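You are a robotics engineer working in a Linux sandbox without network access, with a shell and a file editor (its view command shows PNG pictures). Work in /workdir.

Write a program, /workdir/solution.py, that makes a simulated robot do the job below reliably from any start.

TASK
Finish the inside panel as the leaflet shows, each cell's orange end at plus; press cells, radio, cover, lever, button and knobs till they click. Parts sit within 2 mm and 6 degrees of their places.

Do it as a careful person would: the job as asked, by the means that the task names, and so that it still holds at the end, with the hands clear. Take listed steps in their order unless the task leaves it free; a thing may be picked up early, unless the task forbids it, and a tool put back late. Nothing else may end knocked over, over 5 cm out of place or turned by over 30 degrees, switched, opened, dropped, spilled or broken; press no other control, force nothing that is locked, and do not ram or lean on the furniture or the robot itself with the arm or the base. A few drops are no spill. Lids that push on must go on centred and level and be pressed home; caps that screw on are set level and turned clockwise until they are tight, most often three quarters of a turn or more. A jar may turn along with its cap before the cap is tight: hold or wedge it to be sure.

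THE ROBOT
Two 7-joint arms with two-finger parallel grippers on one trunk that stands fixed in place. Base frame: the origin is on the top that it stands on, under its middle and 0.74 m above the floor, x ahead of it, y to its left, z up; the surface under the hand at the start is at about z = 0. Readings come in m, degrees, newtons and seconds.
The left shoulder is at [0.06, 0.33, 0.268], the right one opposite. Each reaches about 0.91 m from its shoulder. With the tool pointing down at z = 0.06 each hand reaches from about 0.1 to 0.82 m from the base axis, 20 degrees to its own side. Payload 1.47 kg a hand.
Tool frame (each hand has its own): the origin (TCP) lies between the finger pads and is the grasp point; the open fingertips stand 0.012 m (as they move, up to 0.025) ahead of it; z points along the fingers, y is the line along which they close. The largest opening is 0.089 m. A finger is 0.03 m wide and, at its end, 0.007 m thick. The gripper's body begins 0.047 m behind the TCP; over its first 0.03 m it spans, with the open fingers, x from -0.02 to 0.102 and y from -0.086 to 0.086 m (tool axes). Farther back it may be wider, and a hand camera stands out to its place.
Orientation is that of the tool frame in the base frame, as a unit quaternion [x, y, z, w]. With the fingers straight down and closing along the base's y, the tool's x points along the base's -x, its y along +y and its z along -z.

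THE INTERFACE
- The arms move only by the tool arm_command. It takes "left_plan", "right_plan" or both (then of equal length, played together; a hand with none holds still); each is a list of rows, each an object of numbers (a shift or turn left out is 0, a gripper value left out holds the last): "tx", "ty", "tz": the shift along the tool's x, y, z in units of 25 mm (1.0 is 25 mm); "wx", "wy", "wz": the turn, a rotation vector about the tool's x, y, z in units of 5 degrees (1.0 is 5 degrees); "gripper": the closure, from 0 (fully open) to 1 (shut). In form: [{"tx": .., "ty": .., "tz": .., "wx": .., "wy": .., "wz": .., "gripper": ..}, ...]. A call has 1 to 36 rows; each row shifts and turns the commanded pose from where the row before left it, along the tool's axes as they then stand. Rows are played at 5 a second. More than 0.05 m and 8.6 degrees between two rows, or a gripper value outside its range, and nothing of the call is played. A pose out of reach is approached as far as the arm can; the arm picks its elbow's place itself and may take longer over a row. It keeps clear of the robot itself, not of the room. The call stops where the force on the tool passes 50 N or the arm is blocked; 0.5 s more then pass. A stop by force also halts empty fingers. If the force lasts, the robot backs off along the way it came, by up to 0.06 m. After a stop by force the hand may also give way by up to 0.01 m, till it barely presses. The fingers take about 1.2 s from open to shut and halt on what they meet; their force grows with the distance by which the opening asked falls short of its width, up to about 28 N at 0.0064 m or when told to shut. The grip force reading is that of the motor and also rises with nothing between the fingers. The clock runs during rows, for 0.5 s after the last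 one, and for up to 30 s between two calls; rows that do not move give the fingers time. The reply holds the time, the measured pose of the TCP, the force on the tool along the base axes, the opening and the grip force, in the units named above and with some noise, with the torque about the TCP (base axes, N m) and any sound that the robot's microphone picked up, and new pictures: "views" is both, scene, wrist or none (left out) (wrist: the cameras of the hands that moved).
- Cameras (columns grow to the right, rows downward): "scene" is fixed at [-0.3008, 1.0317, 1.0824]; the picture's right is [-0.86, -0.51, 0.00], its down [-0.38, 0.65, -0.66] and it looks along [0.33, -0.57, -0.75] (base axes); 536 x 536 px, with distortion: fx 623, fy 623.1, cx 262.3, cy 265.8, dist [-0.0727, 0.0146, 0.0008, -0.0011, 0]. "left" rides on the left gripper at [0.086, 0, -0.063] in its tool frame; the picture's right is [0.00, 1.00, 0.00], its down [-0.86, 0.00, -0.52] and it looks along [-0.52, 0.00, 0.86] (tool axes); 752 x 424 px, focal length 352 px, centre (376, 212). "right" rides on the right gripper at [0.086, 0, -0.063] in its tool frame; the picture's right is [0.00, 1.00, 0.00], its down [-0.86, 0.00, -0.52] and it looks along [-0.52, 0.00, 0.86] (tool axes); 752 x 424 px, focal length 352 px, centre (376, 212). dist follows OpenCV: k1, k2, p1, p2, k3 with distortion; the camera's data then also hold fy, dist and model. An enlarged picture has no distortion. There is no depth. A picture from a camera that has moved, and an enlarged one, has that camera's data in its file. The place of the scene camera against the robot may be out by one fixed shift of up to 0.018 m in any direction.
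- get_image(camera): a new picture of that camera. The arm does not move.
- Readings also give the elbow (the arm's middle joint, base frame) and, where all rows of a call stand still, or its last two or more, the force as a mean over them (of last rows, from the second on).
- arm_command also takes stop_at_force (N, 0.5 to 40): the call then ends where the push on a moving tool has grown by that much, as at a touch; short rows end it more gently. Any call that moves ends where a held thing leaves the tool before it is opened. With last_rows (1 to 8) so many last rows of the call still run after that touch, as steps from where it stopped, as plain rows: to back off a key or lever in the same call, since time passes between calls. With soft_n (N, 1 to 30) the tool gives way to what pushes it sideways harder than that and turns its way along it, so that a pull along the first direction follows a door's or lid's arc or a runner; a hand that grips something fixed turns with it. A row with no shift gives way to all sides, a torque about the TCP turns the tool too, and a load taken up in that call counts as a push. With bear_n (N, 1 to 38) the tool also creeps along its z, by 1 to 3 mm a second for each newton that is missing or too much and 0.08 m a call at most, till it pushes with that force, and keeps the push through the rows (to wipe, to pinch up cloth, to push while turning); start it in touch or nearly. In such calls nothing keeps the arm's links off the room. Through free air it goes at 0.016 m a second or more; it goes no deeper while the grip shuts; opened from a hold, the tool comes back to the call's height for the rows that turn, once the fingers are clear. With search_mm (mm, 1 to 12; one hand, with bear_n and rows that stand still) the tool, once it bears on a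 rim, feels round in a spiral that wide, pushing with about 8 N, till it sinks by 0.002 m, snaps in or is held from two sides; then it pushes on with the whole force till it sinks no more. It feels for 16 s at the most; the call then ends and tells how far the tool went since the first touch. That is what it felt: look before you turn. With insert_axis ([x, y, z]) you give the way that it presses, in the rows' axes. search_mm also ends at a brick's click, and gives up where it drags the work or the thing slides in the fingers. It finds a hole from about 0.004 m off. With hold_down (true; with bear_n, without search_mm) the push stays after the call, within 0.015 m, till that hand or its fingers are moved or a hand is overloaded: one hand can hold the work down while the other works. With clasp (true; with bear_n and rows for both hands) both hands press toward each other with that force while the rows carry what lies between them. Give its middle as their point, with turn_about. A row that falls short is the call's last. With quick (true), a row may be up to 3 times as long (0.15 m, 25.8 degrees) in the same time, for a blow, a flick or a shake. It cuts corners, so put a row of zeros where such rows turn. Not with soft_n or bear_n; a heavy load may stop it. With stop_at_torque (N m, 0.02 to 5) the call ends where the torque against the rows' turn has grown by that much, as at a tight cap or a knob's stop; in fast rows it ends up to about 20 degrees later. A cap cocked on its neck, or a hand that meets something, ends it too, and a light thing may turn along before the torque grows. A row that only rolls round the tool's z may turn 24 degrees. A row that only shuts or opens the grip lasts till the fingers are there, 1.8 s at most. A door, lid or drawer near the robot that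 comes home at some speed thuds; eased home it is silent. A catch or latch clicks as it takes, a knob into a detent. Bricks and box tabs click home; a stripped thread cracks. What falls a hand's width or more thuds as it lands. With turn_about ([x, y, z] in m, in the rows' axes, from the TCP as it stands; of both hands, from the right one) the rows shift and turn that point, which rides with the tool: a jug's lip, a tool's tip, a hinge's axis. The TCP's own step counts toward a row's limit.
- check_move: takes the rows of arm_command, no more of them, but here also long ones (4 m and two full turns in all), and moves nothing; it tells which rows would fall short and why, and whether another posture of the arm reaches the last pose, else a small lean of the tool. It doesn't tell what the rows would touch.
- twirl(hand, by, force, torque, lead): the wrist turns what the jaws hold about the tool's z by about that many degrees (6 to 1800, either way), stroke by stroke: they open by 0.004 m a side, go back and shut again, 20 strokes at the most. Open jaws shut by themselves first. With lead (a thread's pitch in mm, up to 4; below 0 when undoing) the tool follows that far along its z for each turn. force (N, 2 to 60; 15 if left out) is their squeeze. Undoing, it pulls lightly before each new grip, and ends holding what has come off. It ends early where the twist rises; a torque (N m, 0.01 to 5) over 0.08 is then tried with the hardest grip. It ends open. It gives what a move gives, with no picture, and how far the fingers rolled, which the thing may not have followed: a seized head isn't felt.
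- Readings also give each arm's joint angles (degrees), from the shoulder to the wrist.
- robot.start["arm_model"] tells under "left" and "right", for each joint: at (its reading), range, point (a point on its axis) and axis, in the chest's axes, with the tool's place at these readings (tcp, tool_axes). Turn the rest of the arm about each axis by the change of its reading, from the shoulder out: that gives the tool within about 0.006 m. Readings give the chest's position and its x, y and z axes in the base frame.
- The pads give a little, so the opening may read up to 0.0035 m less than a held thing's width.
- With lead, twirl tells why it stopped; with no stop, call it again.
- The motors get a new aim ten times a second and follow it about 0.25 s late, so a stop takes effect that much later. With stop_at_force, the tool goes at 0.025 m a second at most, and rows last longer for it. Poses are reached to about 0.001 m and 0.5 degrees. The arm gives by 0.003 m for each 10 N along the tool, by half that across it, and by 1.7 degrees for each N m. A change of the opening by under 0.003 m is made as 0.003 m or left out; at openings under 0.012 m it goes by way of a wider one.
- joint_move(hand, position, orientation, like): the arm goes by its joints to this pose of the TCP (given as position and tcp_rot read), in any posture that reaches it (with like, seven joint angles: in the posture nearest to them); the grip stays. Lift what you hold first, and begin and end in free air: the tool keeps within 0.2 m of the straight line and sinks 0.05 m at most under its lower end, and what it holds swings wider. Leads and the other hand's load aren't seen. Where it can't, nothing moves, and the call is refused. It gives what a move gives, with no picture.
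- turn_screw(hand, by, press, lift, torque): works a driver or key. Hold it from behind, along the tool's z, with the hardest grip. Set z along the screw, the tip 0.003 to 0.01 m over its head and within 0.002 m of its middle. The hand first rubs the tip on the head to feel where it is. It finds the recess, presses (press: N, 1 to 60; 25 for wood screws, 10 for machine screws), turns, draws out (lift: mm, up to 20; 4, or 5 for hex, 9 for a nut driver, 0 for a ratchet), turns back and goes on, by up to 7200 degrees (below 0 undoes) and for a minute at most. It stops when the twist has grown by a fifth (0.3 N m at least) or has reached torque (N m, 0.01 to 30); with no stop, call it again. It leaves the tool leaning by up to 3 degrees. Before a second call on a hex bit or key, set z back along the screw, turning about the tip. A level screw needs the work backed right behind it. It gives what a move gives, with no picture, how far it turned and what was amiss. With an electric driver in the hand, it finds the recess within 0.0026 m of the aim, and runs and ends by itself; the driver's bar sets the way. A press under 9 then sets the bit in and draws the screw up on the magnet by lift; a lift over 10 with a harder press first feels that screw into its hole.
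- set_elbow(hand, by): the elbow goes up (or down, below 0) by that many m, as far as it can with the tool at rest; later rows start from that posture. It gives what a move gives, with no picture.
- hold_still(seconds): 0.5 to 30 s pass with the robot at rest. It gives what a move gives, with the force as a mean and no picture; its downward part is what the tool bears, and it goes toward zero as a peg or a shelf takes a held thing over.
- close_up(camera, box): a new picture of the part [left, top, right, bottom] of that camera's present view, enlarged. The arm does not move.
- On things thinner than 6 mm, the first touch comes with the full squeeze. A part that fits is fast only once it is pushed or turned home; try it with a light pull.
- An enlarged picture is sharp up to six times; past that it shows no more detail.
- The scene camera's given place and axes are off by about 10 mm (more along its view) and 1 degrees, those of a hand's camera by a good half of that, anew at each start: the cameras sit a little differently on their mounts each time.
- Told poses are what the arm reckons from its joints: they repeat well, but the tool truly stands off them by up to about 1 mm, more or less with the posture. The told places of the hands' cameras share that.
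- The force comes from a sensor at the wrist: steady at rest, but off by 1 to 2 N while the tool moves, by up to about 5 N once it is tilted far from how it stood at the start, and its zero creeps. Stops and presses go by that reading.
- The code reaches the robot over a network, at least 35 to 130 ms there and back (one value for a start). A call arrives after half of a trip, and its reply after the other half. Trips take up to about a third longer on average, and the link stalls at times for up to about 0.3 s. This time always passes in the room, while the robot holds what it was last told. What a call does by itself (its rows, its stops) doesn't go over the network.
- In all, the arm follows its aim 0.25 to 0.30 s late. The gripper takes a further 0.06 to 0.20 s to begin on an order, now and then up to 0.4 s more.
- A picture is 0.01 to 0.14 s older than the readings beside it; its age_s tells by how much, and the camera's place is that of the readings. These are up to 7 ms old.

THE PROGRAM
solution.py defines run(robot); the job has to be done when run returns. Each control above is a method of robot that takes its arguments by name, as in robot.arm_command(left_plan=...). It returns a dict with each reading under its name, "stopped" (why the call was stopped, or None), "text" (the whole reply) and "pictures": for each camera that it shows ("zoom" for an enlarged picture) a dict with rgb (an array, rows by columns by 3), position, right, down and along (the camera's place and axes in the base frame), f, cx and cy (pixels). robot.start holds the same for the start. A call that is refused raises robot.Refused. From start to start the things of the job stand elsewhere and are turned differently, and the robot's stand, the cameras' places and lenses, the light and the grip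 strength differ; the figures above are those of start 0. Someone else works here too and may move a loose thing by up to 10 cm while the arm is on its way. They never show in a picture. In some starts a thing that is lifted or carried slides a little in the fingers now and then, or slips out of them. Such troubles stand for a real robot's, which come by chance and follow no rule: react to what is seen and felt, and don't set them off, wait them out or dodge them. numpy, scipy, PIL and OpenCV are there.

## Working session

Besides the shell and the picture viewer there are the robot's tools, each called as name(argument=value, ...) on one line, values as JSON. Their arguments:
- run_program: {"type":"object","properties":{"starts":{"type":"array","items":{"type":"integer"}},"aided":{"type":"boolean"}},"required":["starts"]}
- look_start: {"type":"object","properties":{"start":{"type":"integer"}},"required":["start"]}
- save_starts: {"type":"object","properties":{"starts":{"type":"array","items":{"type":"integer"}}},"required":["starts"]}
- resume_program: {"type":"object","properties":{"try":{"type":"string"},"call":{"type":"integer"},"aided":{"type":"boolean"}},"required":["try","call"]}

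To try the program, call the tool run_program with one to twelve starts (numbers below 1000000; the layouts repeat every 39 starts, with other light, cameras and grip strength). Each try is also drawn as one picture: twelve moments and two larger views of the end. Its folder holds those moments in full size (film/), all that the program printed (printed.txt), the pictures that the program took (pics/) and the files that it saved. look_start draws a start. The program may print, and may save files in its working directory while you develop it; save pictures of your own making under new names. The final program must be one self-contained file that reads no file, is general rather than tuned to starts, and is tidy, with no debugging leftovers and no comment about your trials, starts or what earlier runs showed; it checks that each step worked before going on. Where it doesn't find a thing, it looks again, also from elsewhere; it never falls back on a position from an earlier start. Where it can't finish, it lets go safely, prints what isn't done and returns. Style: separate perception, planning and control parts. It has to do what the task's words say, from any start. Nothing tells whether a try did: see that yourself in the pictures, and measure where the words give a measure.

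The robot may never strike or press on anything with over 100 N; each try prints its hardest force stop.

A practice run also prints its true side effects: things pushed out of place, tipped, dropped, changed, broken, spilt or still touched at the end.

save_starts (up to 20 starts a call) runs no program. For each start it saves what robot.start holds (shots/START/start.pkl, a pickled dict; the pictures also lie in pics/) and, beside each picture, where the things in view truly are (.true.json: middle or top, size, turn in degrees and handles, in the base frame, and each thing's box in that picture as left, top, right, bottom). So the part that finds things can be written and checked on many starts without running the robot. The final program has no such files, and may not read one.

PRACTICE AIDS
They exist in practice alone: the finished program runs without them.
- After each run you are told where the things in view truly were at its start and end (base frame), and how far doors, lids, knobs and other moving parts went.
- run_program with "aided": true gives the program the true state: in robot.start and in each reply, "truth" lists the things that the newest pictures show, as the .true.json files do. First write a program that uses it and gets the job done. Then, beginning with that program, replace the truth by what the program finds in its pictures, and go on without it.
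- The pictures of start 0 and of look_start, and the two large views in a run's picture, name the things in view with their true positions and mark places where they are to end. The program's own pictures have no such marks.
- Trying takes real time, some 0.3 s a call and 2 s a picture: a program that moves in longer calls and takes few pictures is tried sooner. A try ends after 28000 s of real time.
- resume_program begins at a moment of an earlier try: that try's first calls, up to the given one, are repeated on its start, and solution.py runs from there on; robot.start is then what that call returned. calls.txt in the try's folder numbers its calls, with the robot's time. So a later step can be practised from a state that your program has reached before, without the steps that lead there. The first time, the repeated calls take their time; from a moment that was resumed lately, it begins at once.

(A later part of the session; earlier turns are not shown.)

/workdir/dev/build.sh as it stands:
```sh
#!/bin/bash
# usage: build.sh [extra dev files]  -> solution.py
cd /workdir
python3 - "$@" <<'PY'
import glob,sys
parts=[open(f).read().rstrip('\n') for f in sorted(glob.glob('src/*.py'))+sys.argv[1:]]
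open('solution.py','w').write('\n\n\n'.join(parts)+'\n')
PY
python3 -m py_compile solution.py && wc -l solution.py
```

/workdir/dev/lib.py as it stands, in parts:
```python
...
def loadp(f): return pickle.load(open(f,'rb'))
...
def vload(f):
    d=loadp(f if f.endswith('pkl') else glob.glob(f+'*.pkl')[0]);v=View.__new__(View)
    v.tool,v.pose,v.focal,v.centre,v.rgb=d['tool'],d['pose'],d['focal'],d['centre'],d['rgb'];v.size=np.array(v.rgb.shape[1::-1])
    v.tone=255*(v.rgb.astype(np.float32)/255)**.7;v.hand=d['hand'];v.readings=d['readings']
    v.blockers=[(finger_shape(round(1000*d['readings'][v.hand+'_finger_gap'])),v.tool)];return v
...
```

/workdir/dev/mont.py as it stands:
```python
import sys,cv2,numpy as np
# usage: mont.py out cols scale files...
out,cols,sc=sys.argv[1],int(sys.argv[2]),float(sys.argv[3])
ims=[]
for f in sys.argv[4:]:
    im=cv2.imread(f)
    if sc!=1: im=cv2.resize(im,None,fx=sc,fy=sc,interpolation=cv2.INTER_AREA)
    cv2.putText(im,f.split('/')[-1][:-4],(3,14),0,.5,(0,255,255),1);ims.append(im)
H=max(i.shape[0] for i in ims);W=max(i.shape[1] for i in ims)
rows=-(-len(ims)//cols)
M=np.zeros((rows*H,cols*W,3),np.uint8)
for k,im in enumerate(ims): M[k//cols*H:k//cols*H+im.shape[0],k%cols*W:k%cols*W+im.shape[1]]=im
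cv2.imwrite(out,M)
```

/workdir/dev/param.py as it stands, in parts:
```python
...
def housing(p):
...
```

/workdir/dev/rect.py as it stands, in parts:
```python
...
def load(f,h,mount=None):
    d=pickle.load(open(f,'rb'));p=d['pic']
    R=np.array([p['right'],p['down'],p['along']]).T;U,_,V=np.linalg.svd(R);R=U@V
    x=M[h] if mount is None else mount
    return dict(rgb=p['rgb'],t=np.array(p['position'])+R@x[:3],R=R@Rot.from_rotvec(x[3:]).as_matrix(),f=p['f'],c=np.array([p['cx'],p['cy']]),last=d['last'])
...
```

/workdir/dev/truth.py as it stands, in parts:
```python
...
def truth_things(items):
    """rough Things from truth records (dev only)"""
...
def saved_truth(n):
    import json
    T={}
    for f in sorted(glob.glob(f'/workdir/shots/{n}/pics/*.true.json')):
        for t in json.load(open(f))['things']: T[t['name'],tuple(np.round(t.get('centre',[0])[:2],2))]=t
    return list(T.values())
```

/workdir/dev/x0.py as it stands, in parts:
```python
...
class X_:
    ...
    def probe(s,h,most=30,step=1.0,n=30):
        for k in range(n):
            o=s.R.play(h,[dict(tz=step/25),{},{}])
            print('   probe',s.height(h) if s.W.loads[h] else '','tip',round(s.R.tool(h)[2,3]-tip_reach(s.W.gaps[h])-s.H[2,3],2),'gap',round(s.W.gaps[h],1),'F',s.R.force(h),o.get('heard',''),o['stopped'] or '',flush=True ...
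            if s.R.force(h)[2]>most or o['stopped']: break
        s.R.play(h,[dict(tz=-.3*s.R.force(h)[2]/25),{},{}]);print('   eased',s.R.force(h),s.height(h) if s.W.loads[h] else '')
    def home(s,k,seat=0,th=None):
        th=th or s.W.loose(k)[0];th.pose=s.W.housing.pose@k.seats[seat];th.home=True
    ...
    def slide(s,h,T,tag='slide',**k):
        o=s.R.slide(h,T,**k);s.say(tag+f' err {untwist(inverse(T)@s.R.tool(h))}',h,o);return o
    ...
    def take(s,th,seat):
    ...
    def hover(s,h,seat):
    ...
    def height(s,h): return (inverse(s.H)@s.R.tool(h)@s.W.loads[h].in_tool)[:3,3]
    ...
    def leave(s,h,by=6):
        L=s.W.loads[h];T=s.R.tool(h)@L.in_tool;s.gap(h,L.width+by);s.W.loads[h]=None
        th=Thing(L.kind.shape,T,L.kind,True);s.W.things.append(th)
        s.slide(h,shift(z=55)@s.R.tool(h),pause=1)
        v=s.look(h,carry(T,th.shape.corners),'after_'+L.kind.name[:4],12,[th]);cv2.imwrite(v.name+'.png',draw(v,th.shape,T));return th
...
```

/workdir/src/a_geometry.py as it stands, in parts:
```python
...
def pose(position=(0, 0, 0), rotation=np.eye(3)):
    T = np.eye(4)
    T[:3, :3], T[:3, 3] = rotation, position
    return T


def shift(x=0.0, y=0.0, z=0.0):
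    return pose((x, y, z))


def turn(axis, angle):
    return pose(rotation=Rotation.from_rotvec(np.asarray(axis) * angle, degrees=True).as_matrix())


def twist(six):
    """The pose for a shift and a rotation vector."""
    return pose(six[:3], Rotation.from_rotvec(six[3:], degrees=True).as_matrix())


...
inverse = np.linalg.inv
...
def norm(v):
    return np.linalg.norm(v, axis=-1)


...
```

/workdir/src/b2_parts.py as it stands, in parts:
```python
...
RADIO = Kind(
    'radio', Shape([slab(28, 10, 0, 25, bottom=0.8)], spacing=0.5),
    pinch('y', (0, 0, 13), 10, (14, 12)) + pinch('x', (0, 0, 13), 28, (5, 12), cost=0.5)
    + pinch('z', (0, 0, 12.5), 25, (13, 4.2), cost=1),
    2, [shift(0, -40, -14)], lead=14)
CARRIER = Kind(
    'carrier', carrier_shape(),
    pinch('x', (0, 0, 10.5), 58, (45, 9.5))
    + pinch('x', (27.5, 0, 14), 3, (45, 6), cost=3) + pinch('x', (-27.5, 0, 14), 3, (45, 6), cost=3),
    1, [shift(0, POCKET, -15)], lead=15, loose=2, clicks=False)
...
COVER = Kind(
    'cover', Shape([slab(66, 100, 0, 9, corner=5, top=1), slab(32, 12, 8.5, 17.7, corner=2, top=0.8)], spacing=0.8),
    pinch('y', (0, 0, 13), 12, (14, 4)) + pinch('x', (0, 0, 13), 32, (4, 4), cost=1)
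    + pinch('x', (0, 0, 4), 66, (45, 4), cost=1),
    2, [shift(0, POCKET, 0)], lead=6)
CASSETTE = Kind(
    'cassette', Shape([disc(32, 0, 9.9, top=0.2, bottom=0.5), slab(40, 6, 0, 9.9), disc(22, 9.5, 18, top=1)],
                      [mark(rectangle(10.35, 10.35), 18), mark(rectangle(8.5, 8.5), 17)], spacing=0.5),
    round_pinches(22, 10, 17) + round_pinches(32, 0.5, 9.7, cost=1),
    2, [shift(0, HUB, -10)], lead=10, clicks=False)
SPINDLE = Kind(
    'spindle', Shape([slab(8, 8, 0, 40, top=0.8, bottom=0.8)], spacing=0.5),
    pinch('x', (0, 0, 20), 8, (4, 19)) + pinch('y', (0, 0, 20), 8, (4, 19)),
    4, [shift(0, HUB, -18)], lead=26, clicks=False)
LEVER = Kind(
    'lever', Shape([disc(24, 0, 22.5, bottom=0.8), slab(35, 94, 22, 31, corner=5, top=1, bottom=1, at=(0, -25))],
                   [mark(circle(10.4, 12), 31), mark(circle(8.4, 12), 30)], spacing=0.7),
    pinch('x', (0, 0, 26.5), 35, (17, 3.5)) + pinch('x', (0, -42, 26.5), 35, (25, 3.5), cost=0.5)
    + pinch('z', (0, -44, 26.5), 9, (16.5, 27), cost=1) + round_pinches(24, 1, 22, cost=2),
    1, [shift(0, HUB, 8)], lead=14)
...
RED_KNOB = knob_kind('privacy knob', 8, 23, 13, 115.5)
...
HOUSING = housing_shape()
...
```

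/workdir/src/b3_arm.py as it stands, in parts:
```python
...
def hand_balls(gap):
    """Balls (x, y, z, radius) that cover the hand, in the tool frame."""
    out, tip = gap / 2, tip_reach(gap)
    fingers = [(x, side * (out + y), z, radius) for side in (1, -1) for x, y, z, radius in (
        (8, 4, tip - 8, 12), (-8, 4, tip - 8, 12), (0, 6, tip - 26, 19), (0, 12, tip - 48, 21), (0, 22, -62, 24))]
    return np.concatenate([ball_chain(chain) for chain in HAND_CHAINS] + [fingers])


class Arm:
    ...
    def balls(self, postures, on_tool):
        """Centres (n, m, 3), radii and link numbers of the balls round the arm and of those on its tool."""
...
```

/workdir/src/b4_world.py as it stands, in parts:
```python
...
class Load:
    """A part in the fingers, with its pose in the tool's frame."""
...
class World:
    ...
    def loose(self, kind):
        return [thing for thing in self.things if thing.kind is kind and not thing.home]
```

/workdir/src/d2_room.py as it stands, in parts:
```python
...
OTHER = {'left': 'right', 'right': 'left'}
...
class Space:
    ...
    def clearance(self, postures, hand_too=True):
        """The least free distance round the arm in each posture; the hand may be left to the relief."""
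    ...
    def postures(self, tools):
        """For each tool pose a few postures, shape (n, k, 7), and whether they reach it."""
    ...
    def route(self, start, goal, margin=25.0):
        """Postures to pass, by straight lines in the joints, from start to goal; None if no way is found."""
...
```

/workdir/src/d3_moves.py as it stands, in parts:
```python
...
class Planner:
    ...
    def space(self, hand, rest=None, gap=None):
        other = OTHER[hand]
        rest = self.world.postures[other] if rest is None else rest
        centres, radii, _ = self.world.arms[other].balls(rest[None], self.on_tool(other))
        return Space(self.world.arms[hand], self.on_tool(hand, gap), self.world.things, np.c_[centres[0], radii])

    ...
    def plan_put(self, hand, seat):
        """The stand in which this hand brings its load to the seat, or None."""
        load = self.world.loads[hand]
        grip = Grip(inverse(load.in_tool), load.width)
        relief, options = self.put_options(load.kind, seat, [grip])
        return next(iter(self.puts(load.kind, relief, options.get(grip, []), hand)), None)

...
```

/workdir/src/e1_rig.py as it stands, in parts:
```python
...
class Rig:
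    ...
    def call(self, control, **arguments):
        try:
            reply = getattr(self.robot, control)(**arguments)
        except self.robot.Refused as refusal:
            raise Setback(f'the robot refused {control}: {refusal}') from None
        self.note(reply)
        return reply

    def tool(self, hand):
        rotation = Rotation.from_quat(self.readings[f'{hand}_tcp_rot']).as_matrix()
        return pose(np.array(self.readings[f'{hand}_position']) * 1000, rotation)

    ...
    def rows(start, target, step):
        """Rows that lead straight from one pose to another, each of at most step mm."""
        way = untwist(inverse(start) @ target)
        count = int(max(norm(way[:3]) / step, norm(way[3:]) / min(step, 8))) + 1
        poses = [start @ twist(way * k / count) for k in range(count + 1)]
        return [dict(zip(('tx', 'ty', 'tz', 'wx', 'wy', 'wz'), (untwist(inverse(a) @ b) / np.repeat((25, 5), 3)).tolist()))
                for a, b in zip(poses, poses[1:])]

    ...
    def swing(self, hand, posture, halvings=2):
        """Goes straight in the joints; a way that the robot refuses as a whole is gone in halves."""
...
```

```bash
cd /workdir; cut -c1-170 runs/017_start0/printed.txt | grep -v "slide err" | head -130
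```

```text
TAKE cover right cost 4.7 w 12 [ -0.     0.    33.35   0.   180.     0.  ]
[291.2] gap 26.0 r p [ 474.  -197.7   93.3] gap 26.0 F [-0.8  0.7  0.1]  
   fit v01_pre_cove moved [ 0.74  0.22 -0.18  0.07  0.25  0.42] support 0.76 0.86
[295.9] gap 0.0 r p [ 473.3 -198.6   34.8] gap 11.6 F [0.2 0.  1.4]  
[297.4] lift err [ 0.33 -0.58  1.   -0.11 -0.   -0.  ] r p [ 473.6 -198.    88.8] gap 11.6 F [-0.9  0.5 -0.5]  
   fit v02_in_cove moved [ 0.03  0.31  0.17  0.02  0.1  -0.27] support 0.73 0.89
   fit v03_hover_cove moved [ 0.01  0.03 -0.02  0.03 -0.13 -0.01] support 0.78 0.82
   fit v03_hover_cove moved [0.32 0.13 0.65 0.05 0.07 0.12] support 0.8 0.67
first contact [  -0.32 -109.7     0.76]
   probe [  -0.25 -109.53    0.66] tip 10.34 gap 11.6 F [-0.5 -0.1  2.5]  
   probe [  -0.25 -109.43    0.66] tip 10.34 gap 11.6 F [-1.2 -0.9  4.5]  
   probe [  -0.25 -109.33    0.56] tip 10.24 gap 11.6 F [-1.6 -2.5  7.1]  
   probe [  -0.25 -109.3     0.56] tip 10.24 gap 11.6 F [-2.  -3.3  8.9]  
   probe [  -0.15 -109.23    0.46] tip 10.14 gap 11.6 F [-3.4 -4.  12.8]  
   probe [  -0.28 -109.16    0.36] tip 10.04 gap 11.6 F [-3.  -4.  14.1]  
   probe [  -0.75 -109.8    -0.54] tip 9.14 gap 11.6 F [-4.7 -6.6 16.4] snap 
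   probe [  -0.75 -109.8    -0.54] tip 9.14 gap 11.6 F [-3.9 -8.2 18.3]  
   probe [  -0.75 -109.8    -0.64] tip 9.04 gap 11.6 F [-4.4 -9.5 20.4]  
   probe [  -0.75 -109.8    -0.64] tip 9.04 gap 11.6 F [ -4.6 -10.5  22.6]  
   probe [  -0.85 -109.8    -0.64] tip 9.04 gap 11.6 F [ -5.8 -12.5  27.2]  
   probe [  -0.85 -109.8    -0.84] tip 8.84 gap 11.6 F [ -6.1 -13.6  29.2]  
   probe [  -0.92 -109.8    -0.94] tip 8.74 gap 11.6 F [ -6.3 -13.5  30.2]  
   probe [  -0.78 -109.8    -1.04] tip 8.64 gap 11.6 F [ -7.  -15.3  32.9]  
   probe [  -0.85 -109.8    -1.14] tip 8.54 gap 11.6 F [ -7.5 -17.4  36. ]  
   eased [-3.  -5.1 11.6] [  -0.72 -109.83   -1.04]
[333.3] gap 18.0 r p [220.4  90.3  69.9] gap 17.6 F [0.5 1.  1.8]  
TAKE cassette right cost 8.6 w 22 [  -0.     -0.     35.66 -173.87  -46.59   -0.  ]
[341.2] gap 36.0 r p [326.7 156.3  95.8] gap 35.6 F [-0.5  0.2 -0.3]  
   fit v05_pre_cass moved [ 0.69  0.04  0.16  0.11 -0.19 -0.3 ] support 0.74 0.67
[345.8] gap 0.0 r p [327.  155.1  35.8] gap 21.6 F [-0.2  0.3 -0.2]  
[347.3] lift err [-0.72  0.08 -0.   -0.    0.   -0.  ] r p [326.6 155.7  90.8] gap 21.6 F [ 0.1  0.3 -1. ]  
   fit v06_in_cass moved [-0.35 -0.44 -0.3  -0.46  0.6   0.1 ] support 0.73 0.67
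   fit v07_hover_cass moved [ 0.08  0.02  0.09 -0.07 -0.01  0.29] support 0.76 0.68
   fit v07_hover_cass moved [-0.34 -0.18  0.63 -0.26 -0.08  0.06] support 0.82 0.92
first contact [  0.2   12.01 -10.33]
   probe [  0.28  12.28 -10.33] tip 0.5 gap 21.6 F [-0.4  0.3  1.9]  
   probe [  0.21  12.24 -10.43] tip 0.4 gap 21.6 F [0.2 1.6 2.7]  
   probe [  0.26  12.55 -10.43] tip 0.4 gap 21.6 F [-0.9 -2.   5.8]  
   probe [  0.31  12.54 -10.53] tip 0.3 gap 21.6 F [-0.5 -0.5  6.3]  
   probe [  0.41  12.54 -10.63] tip 0.2 gap 21.6 F [-1.  -2.8 10.2]  
   probe [  0.41  12.64 -10.63] tip 0.2 gap 21.6 F [-1.5 -3.5 12. ]  
   probe [  0.43  12.57 -10.63] tip 0.2 gap 21.6 F [-1.7 -4.5 14.1]  
   eased [-0.5 -0.3  6.6] [  0.43  12.57 -10.63]
[375.1] gap 28.0 r p [219.8 212.2  60.8] gap 27.6 F [-0.2  0.6 -0.1]  
TAKE spindle left cost 10.1 w 8 [  0.     9.1   53.96 119.27 119.27 -15.7 ]
[388.6] gap 22.0 l p [ 95.2 613.5 117.4] gap 21.6 F [-0.4  0.2  0. ]  
   fit v09_pre_spin moved [-0.39  0.38  0.23  0.1   0.07 -0.6 ] support 0.73 0.76
[393.0] gap 0.0 l p [ 93.2 598.4  59.6] gap 8.0 F [-0.2 -0.1  0.2]  
[394.4] lift err [-0.23  0.13  0.26 -0.02 -0.32  0.  ] l p [ 93.3 598.1 114.4] gap 8.0 F [-0.3 -0.3 -0.3]  
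   fit v10_in_spin moved [ 0.14 -0.23 -0.21 -0.94  0.2  -0.67] support 0.87 0.92
   fit v11_hover_spin moved [ 0.03 -0.19 -0.39  1.01  0.22  0.76] support 0.85 0.87
   fit v11_hover_spin moved [ 0.38  0.07  0.55 -0.09  0.23 -0.13] support 0.75 0.83
first contact [ -0.36  12.01 -15.83]
   probe [ -0.16  11.91 -15.83] tip 14.28 gap 8.0 F [-1.2  0.1  3.8]  
   probe [  0.01  11.82 -15.9 ] tip 14.18 gap 8.0 F [-2.2  0.7  6.8]  
   probe [  0.11  11.82 -15.9 ] tip 14.18 gap 8.0 F [-3.7  1.3  9.9]  
   probe [  0.03  11.7  -15.91] tip 14.18 gap 8.0 F [-2.4  1.4 11.8]  
   probe [  0.11  11.6  -15.9 ] tip 14.18 gap 8.0 F [-4.1  2.6 17.6]  
   eased [-1.8  0.4  4.1] [  0.03  11.7  -15.91]
[416.6] gap 14.0 l p [230.3 212.   74.5] gap 14.0 F [-0.5 -0.5  0.3]  
TAKE lever left cost 8.2 w 35 [  0.     3.97  41.33 119.27 119.27 -15.7 ]
[424.4] gap 49.0 l p [383.9 564.  104.1] gap 48.8 F [-0.3 -0.2 -0.4]  
   fit v13_pre_leve moved [-0.43  0.07 -0.03 -0.13 -0.01  0.28] support 0.76 0.79
[429.8] gap 0.0 l p [389.2 562.9  43.6] gap 34.8 F [-0.6 -0.2  0.3]  
[431.2] lift err [-0.17 -0.56 -0.42  0.    0.   -0.  ] l p [389.2 563.5  99. ] gap 34.8 F [-0.1 -0.1 -0.7]  
   fit v14_in_leve moved [-0.06  0.35 -0.15  0.09  0.17  0.  ] support 0.69 0.67
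   fit v15_hover_leve moved [-0.05 -0.04  0.01  0.01  0.02  0.07] support 0.65 0.63
   fit v15_hover_leve moved [ 0.    0.91  0.61 -0.07 -0.01 -0.08] support 0.78 0.72
first contact [ 0.64 11.68  8.98]
   probe [ 0.58 11.65  8.88] tip 25.33 gap 34.8 F [-0.7 -1.4  3. ]  
   probe [ 0.73 11.6   8.67] tip 25.13 gap 34.8 F [-1.2 -1.9  6.3]  
   probe [ 0.83 11.49  8.58] tip 25.03 gap 34.8 F [-1.9 -1.9  9.7]  
   probe [ 0.87 11.43  8.49] tip 24.93 gap 34.8 F [-2.6 -2.1 12.8]  
   probe [ 0.97 11.13  8.49] tip 24.93 gap 34.8 F [-4.   0.3 16.1]  
   probe [ 0.93 10.58  8.59] tip 25.03 gap 34.8 F [-3.3  2.2 18.6]  
   probe [ 0.87 10.4   8.5 ] tip 24.93 gap 34.8 F [-3.9  3.1 21.7]  
   probe [ 0.93 10.35  8.41] tip 24.83 gap 34.8 F [-4.3  3.8 24.5]  
   probe [ 0.97 10.19  8.21] tip 24.63 gap 34.8 F [-4.6  4.  26.7]  
   probe [ 0.67 10.28  6.73] tip 23.13 gap 34.8 F [-5.2  6.2 26.8] snap 
   probe [0.31 9.56 3.61] tip 20.03 gap 34.8 F [-3.7  4.9 21.7]  
   probe [0.37 9.62 3.6 ] tip 20.03 gap 34.8 F [-6.   5.3 25.9]  
   probe [0.43 9.58 3.09] tip 19.53 gap 34.8 F [-5.1  6.4 27.7]  
   probe [ 0.47  8.61 -0.89] tip 15.53 gap 34.8 F [-3.9  4.4 20.2]  
   probe [ 0.51  8.57 -0.9 ] tip 15.53 gap 34.8 F [-5.9  5.6 23.4]  
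   probe [ 0.53  8.68 -1.01] tip 15.43 gap 34.8 F [-5.1  6.7 26.4]  
   probe [ 0.69  8.65 -1.41] tip 15.03 gap 34.8 F [-5.4  5.5 27.7]  
   probe [ 0.57  8.34 -3.01] tip 13.43 gap 34.8 F [-5.   5.5 27.6]  
   probe [ 0.79  7.95 -4.02] tip 12.43 gap 34.8 F [-5.3  5.3 27.5]  
   probe [ 0.51  7.7  -6.02] tip 10.43 gap 34.8 F [-4.9  6.2 27. ]  
   probe [ 0.61  7.5  -7.02] tip 9.4 gap 34.4 F [-5.3  5.2 27.8]  
   probe [ 0.51  7.3  -8.42] tip 8.0 gap 34.4 F [-5.4  4.8 28. ]  
   probe [ 0.51  7.12 -9.53] tip 6.9 gap 34.4 F [-5.4  4.7 28. ]  
   probe [  0.46   6.05 -12.62] tip 3.8 gap 34.4 F [-4.9  6.3 20.4]  
   eased [0.3 0.8 0.1] [  0.41   5.99 -12.51]
[480.4] gap 41.0 l p [220.5 211.3  63.8] gap 40.8 F [0.  0.1 0. ]  
TAKE privacy knob right cost 6.3 w 8.2 [ -0.     0.    38.58   0.   180.     0.  ]
[501.1] gap 22.2 r p [299.  250.2  98.7] gap 21.6 F [-0.2  0.5  0.2]  
   fit v17_pre_priv moved [ 0.48  0.44  0.32  0.1  -0.64 -0.68] support 0.68 0.76
[505.5] gap 0.0 r p [299.3 249.7  39. ] gap 7.6 F [ 0.1  0.9 -0.5]  
[507.0] lift err [-0.12 -0.07  0.2  -0.   -0.   -0.  ] r p [299.2 249.6  93.8] gap 7.6 F [-0.5  0.8 -0.5]  
   fit v18_in_priv moved [-0.77 -0.18  0.61 -0.12 -0.66 -0.32] support 0.71 0.83
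Traceback (most recent call last):
  File "solution.py", line 1374, in run
    do(k,most,skip)
    ~~^^^^^^^^^^^^^
  File "solution.py", line 1371, in do
    x.hover(h,S)
    ~~~~~~~^^^^^
  File "solution.py", line 1340, in hover
    st=s.P.plan_put(h,seat);L=s.W.loads[h];k=L.kind;s.stand(st)
                                                    ~~~~~~~^^^^
  File "solution.py", line 1300, in stand
    s.goto(st.hand,st.before)
    ~~~~~~^^^^^^^^^^^^^^^^^^^
  File "solution.py", line 1295, in goto
    o=s.R.swing(h,w)
  File "solution.py", line 1218, in swing
    return reply if reply['stopped'] else self.swing(hand, posture, halvings - 1)
                                          ~~~~~~~~~~^^^^^^^^^^^^^^^^^^^^^^^^^^^^^
  File "solution.py", line 1217, in swing
    reply = self.swing(hand, (self.world.postures[hand] + posture) / 2, halvings - 1)
  File "solution.py", line 1212, in swing
    return self.call('joint_move', hand=hand, position=(tool[:3, 3] / 1000).tolist(), like=posture.tolist(),
           ~~~~~~~~~^^^^^^^^^^^^^^^^^^^^^^^^^^^^^^^^^^^^^^^^^^^^^^^^^^^^^^^^^^^^^^^^^^^^^^^^^^^^^^^^^^^^^^^^
```

```bash
cd /workdir; python3 dev/mont.py dev/m1.png 3 0.8 runs/017_start0/v0[3-9]*.png runs/017_start0/v1[0-6]*.png runs/017_start0/v18*.png
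```

```text
(no output)
```

View /workdir/dev/m1.png

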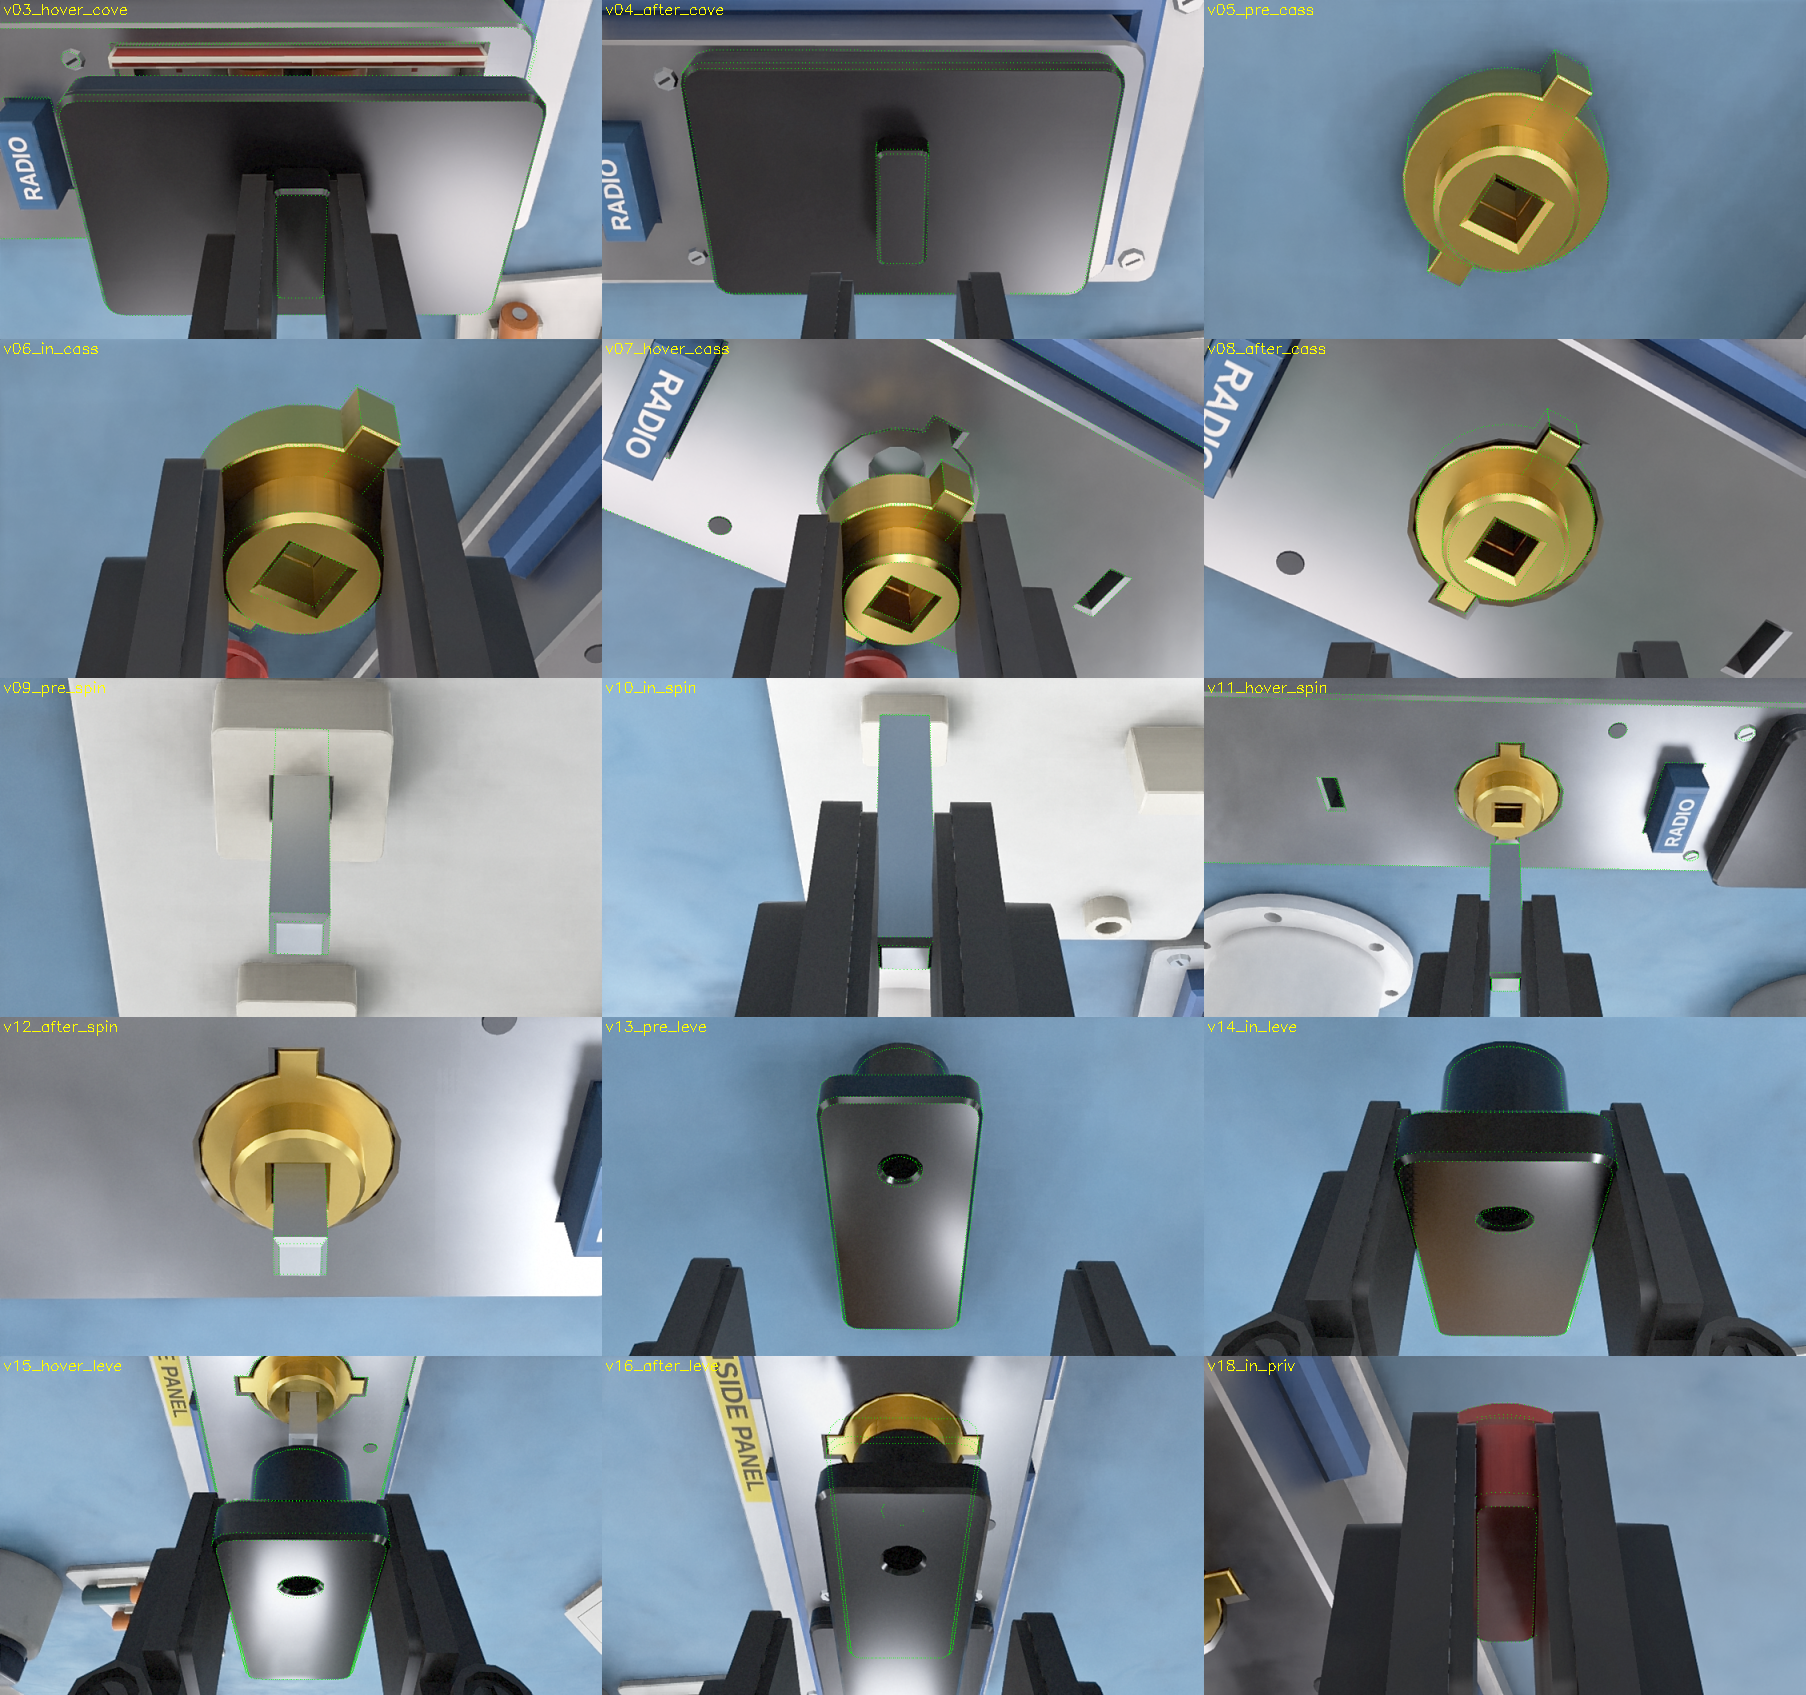

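```bash
cd /workdir
tail -8 runs/017_start0/calls.txt; cat > dev/t1.py <<'E'
exec(open('/workdir/dev/lib.py').read());exec(open('/workdir/dev/truth.py').read())
v=vload('runs/017_start0/v18');r=v.readings
W=World(loadp('shots/0/start.pkl'));W.things+=truth_things(saved_truth(0));W.housing=next(t for t in W.things if t.shape is HOUSING)
for h in OTHER: W.postures[h]=np.array(r[h+'_joint angles']);W.gaps[h]=r[h+'_finger_gap']*1000
print(W.postures)
for k in(RADIO,CARRIER,COVER,CASSETTE,SPINDLE,LEVER): t=W.loose(k)[0];t.pose=W.housing.pose@k.seats[0];t.home=True
W.things.remove(W.loose(RED_KNOB)[0]);W.loads['right']=Load(RED_KNOB,inverse(twist(np.array([0,0,38.58,0,180,0]))),8.2)
P=Planner(W);s=P.plan_put('right',W.housing.pose@RED_KNOB.seats[0]);print(s.before,s.rest,s.cost,s.tool)
sp=P.space('right');way=sp.route(W.postures['right'],s.before);a=W.postures['right']
for w in way:
    L=np.linspace(a,w,9);print(w,W.arms['right'].tool(w)[:3,3],W.arms['right'].tool(w)[:3,0],sp.clearance(L));a=w
E
OMP_NUM_THREADS=1 python3 dev/t1.py
```

```text
304 501.2 s close_up
305 502.8 s arm_command
306 504.2 s arm_command
307 505.5 s arm_command
308 507.0 s arm_command
309 507.1 s close_up
310 509.9 s joint_move
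311 511.2 s joint_move
{'left': array([-81.9, -20.1,  -2.7, 120. ,  -0.8,  80. ,   0.6]), 'right': array([65.9, 38.8,  2.3, 84.3, -1.7, 57.6, -5.7])}
[75.16 45.87  1.41 69.88 -1.12 64.26 76.64] [-85. -20.   0. 120.   0.  80.   0.] 2.1363145223013498 [[  1.    -0.    -0.   220.  ]
 [ -0.    -1.     0.   315.5 ]
 [ -0.     0.    -1.    64.58]
 [  0.     0.     0.     1.  ]]
[69.04 40.17  0.07 73.3   2.34 63.93 30.2 ] [288.67 290.65 149.68] [0.79 0.61 0.02] [24.78 24.65 29.84 31.02 30.3  32.82 35.21 40.06 42.02]
[75.16 45.87  1.41 69.88 -1.12 64.26 76.64] [220.   315.5  108.58] [ 1. -0.  0.] [42.02 41.36 41.83 42.23 42.03 35.03 26.67 18.62 10.95]
```

View /workdir/runs/017_start0/film.png

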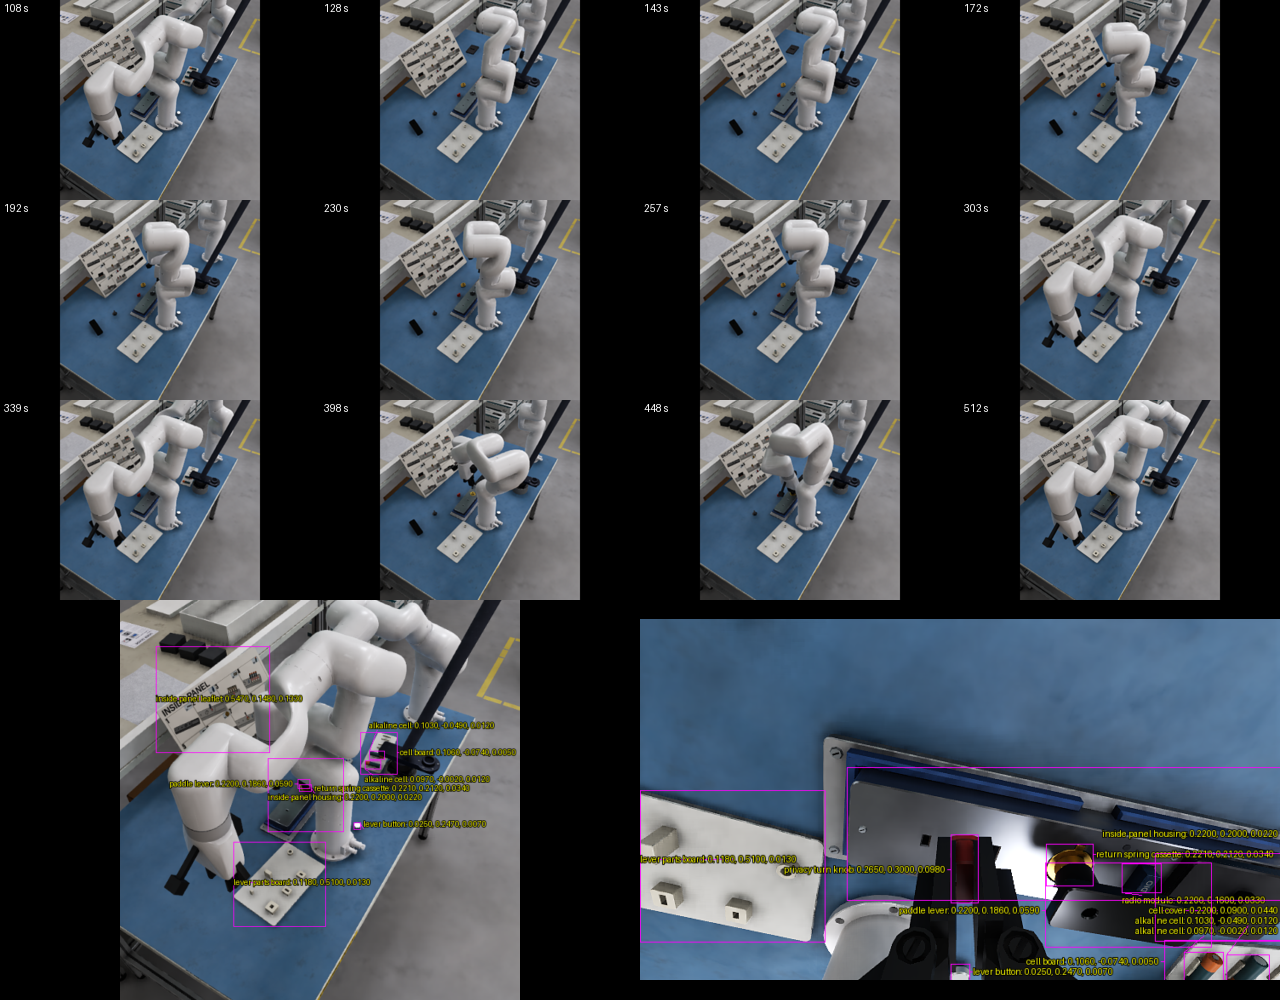

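```bash
cd /workdir; cat > dev/x1.py <<'E'
def run(robot):
    import json,traceback
    x=X_(robot,json.load(open('/workdir/shots/0/pics/000_scene.true.json'))['things']);W=x.W
    for k in(RADIO,CARRIER,COVER,CASSETTE,SPINDLE,LEVER): x.home(k)
    W.things.remove(W.loose(RED_KNOB)[0]);W.loads['right']=Load(RED_KNOB,inverse(twist(np.array([0,0,38.58,0,180,0]))),8.2)
    h='right';A=W.arms[h]
    def near(q):
        c,r,l=A.balls(q[None],hand_balls(8));c2,r2,l2=W.arms['left'].balls(W.postures['left'][None],hand_balls(40))
        D=norm(c[0][:,None]-c2[0])-r[:,None]-r2;i,j=np.unravel_index(D.argmin(),D.shape);return round(D.min(),1),l[i],c[0][i].round(),l2[j],c2[0][j].round()
    T=shift(220,315.5,108.6)@turn(X,180)
    print(W.postures,near(W.postures[h]))
    o=x.R.call('check_move',right_plan=x.R.rows(x.R.tool(h),T@shift(-40,0,0),8));print({k:v for k,v in o.items()})
    q0=W.postures[h].copy();q1=np.array([75.16,45.87,1.41,69.88,-1.12,64.26,76.64])
    for f in(.15,.3,.45,.6,.8,1):
        q=q0+f*(q1-q0)
        try: x.R.swing(h,q,0);print('ok',f,near(q),near(W.postures[h]))
        except Setback as e: print('no',f,near(q),e)
    for dx in(0,-15,-30):
        o=x.slide(h,T@shift(dx,0,0),step=8);print(W.postures[h],near(W.postures[h]),o['text'][-300:])
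    x.slide(h,T,step=8)
    def do(k,most,skip,taken=None):
        S=W.housing.pose@k.seats[0];h=taken or x.take(W.loose(k)[0],S)
        if taken: x.stand=lambda st:None
        x.hover(h,S)
        x.slide(h,shift(z=-skip)@x.R.tool(h),stop_at_force=3,step=1.5);print('first contact',x.height(h));x.probe(h,most,n=14,step=1.2);x.leave(h)
    do(RED_KNOB,25,25,h)
E
dev/build.sh dev/truth.py dev/x0.py dev/x1.py
```

```text
1388 solution.py
```

resume_program(try="017_start0", call=311)

```text
start 0: the program ran to its end; ended at 548 s after 34 calls; force stops 0; side effects: none; picture: runs/018_start0/film.png
truly, at the start (base frame, m): cell carrier middle [0.352, 0.03, 0.011], turned -75.0 degrees; return spring cassette middle [0.327, 0.156, 0.009], turned 177.0 degrees; lever spindle middle [0.092, 0.589, 0.025], turned -96.0 degrees; radio module middle [0.373, 0.336, 0.005], turned 11.0 degrees; alkaline cell middle [0.097, -0.002, 0.012], turned -83.0 degrees; alkaline cell middle [0.103, -0.05, 0.012], turned 97.0 degrees; alkaline cell middle [0.109, -0.097, 0.012], turned 97.0 degrees; alkaline cell middle [0.114, -0.145, 0.012], turned -83.0 degrees; cell cover middle [0.474, -0.198, 0.009], turned 94.0 degrees; paddle lever middle [0.371, 0.569, 0.01], turned 160.0 degrees; lever button middle [0.025, 0.247, 0.007], turned 122.0 degrees; thumb turn knob middle [0.341, 0.437, 0.013], turned -135.0 degrees; privacy turn knob middle [0.299, 0.25, 0.013], turned 165.0 degrees; inside panel leaflet middle [0.547, 0.148, 0.133], turned -95.0 degrees; inside panel housing middle [0.22, 0.2, 0.022], turned -90.0 degrees; lever parts board middle [0.118, 0.511, 0.013], turned -96.0 degrees
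truly, at the end (base frame, m): cell carrier middle [0.221, 0.09, 0.031], turned -90.0 degrees; return spring cassette middle [0.221, 0.212, 0.034], turned 89.0 degrees; radio module middle [0.221, 0.16, 0.033], turned -90.0 degrees; alkaline cell middle [0.097, -0.002, 0.012], turned -83.0 degrees; alkaline cell middle [0.103, -0.049, 0.012], turned 97.0 degrees; alkaline cell middle [0.221, 0.08, 0.03], turned -90.0 degrees; alkaline cell middle [0.221, 0.101, 0.031], turned -89.0 degrees; cell cover middle [0.22, 0.09, 0.044], turned 90.0 degrees; paddle lever middle [0.221, 0.186, 0.059], turned -90.0 degrees; lever button middle [0.025, 0.247, 0.007], turned 122.0 degrees; privacy turn knob middle [0.241, 0.31, 0.048], turned 95.0 degrees; inside panel housing middle [0.22, 0.2, 0.022], turned -90.0 degrees; lever parts board middle [0.118, 0.51, 0.013], turned -96.0 degrees; inside panel leaflet middle [0.547, 0.148, 0.133], turned -95.0 degrees; cell board middle [0.106, -0.074, 0.005], turned -83.0 degrees
9.8   0.34  0.23 -8.72] r p [249.4 304.8 118.4] gap 7.6 F [-0.2  0.5 -0.7]  
[72.8 44.3  0.9 71.1 -0.9 64.3 65.1] (np.float64(36.4), np.int64(6), array([172., 247., 363.]), np.int64(2), array([ 54., 291., 378.])) and out of reach, approached as far as the arm can: row 1 (row 1: the arm would meet the other arm; short by 0.008 m and 1.0 degrees)
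right joints allow a turn about the tool's z of: [0.0, -50.0]
chest position: [-0.0002, 0.0001, 0.268]
chest axes: [[1.0, 0.0, 0.0], [0.0, 1.0, 0.0], [0.0, 0.0, 1.0]]
[517.2] slide err [29.4  10.7  -9.8   0.34  0.23 -8.72] r p [249.4 304.8 118.4] gap 7.6 F [-0.1  0.6 -0.7]  
[519.4] slide err [ 19.9    6.8  -20.62   0.46   0.23  -5.96] r p [239.9 308.7 108.2] gap 7.6 F [-0.3  0.5 -0.5]  
   fit v01_hover_priv moved [-1.02 -0.18  0.93 -0.03 -0.59 -0.15] support 0.68 0.84
   fit v01_hover_priv moved [ 1.39  0.27  1.39  0.03 -0.12  0.08] support 0.74 0.77
[521.1] slide err [ 20.18   6.98 -30.76   0.5   -0.47  -5.73] r p [239.6 308.7 108.1] gap 7.6 F [-0.1  0.3 -0.3]  
[521.9] slide err [ 20.28   6.98 -30.76   0.5   -0.47  -5.73] r p [239.7 308.7 108.1] gap 7.6 F [-0.3  0.4 -0.6]  
[526.0] slide err [ 0.22 -0.27  1.4  -0.    0.    0.  ] r p [239.9 309.   81.7] gap 7.6 F [-0.5  0.8 -0.4]  
first contact [ 19.8  109.3    7.56]
   probe [ 19.7  109.2    7.36] tip 20.35 gap 7.6 F [-0.3  1.1 -0.2]  
   probe [ 19.8  109.3    5.26] tip 18.25 gap 7.6 F [-0.1  1.  -0.3]  
   probe [ 19.79 109.1    4.06] tip 17.05 gap 7.6 F [-0.3  1.  -0.5]  
   probe [ 19.69 109.3    3.46] tip 16.45 gap 7.6 F [-0.3  0.8 -0.4]  
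   probe [ 19.69 109.39   1.96] tip 14.95 gap 7.6 F [-0.4  1.  -0.6]  
   probe [ 19.89 109.29   1.06] tip 14.05 gap 7.6 F [-0.3  1.1 -0.3]  
   probe [ 19.79 109.19  -0.14] tip 12.85 gap 7.6 F [-0.3  0.7 -0.6]  
   probe [ 19.78 109.39  -0.54] tip 12.45 gap 7.6 F [0.1 0.9 0.1]  
   probe [ 19.79 109.32  -0.54] tip 12.45 gap 7.6 F [-0.2 -0.7  3.5]  
   probe [ 19.79 109.52  -0.54] tip 12.45 gap 7.6 F [-0.7 -1.5  5.1]  
   probe [ 19.89 109.82  -0.54] tip 12.45 gap 7.6 F [-0.8 -2.1  6.4]  
   probe [ 19.88 110.27  -0.74] tip 12.25 gap 7.6 F [-0.2 -1.   8.4]  
   probe [ 19.88 110.27  -0.74] tip 12.25 gap 7.6 F [-0.3 -1.5  9.8]  
   probe [ 19.88 110.37  -0.74] tip 12.25 gap 7.6 F [-0.5 -2.5 11.4]  
   eased [0.1 0.  6.9] [ 19.88 110.37  -0.74]
[546.4] gap 14.2 r p [239.9 309.7  73.2] gap 14.4 F [-0.4  0.7 -0.3]  
[547.7] slide err [-0.46  0.95 18.79 -0.   -0.    0.  ] r p [239.6 308.9 109.4] gap 14.4 F [-0.5  0.5 -0.8]
```

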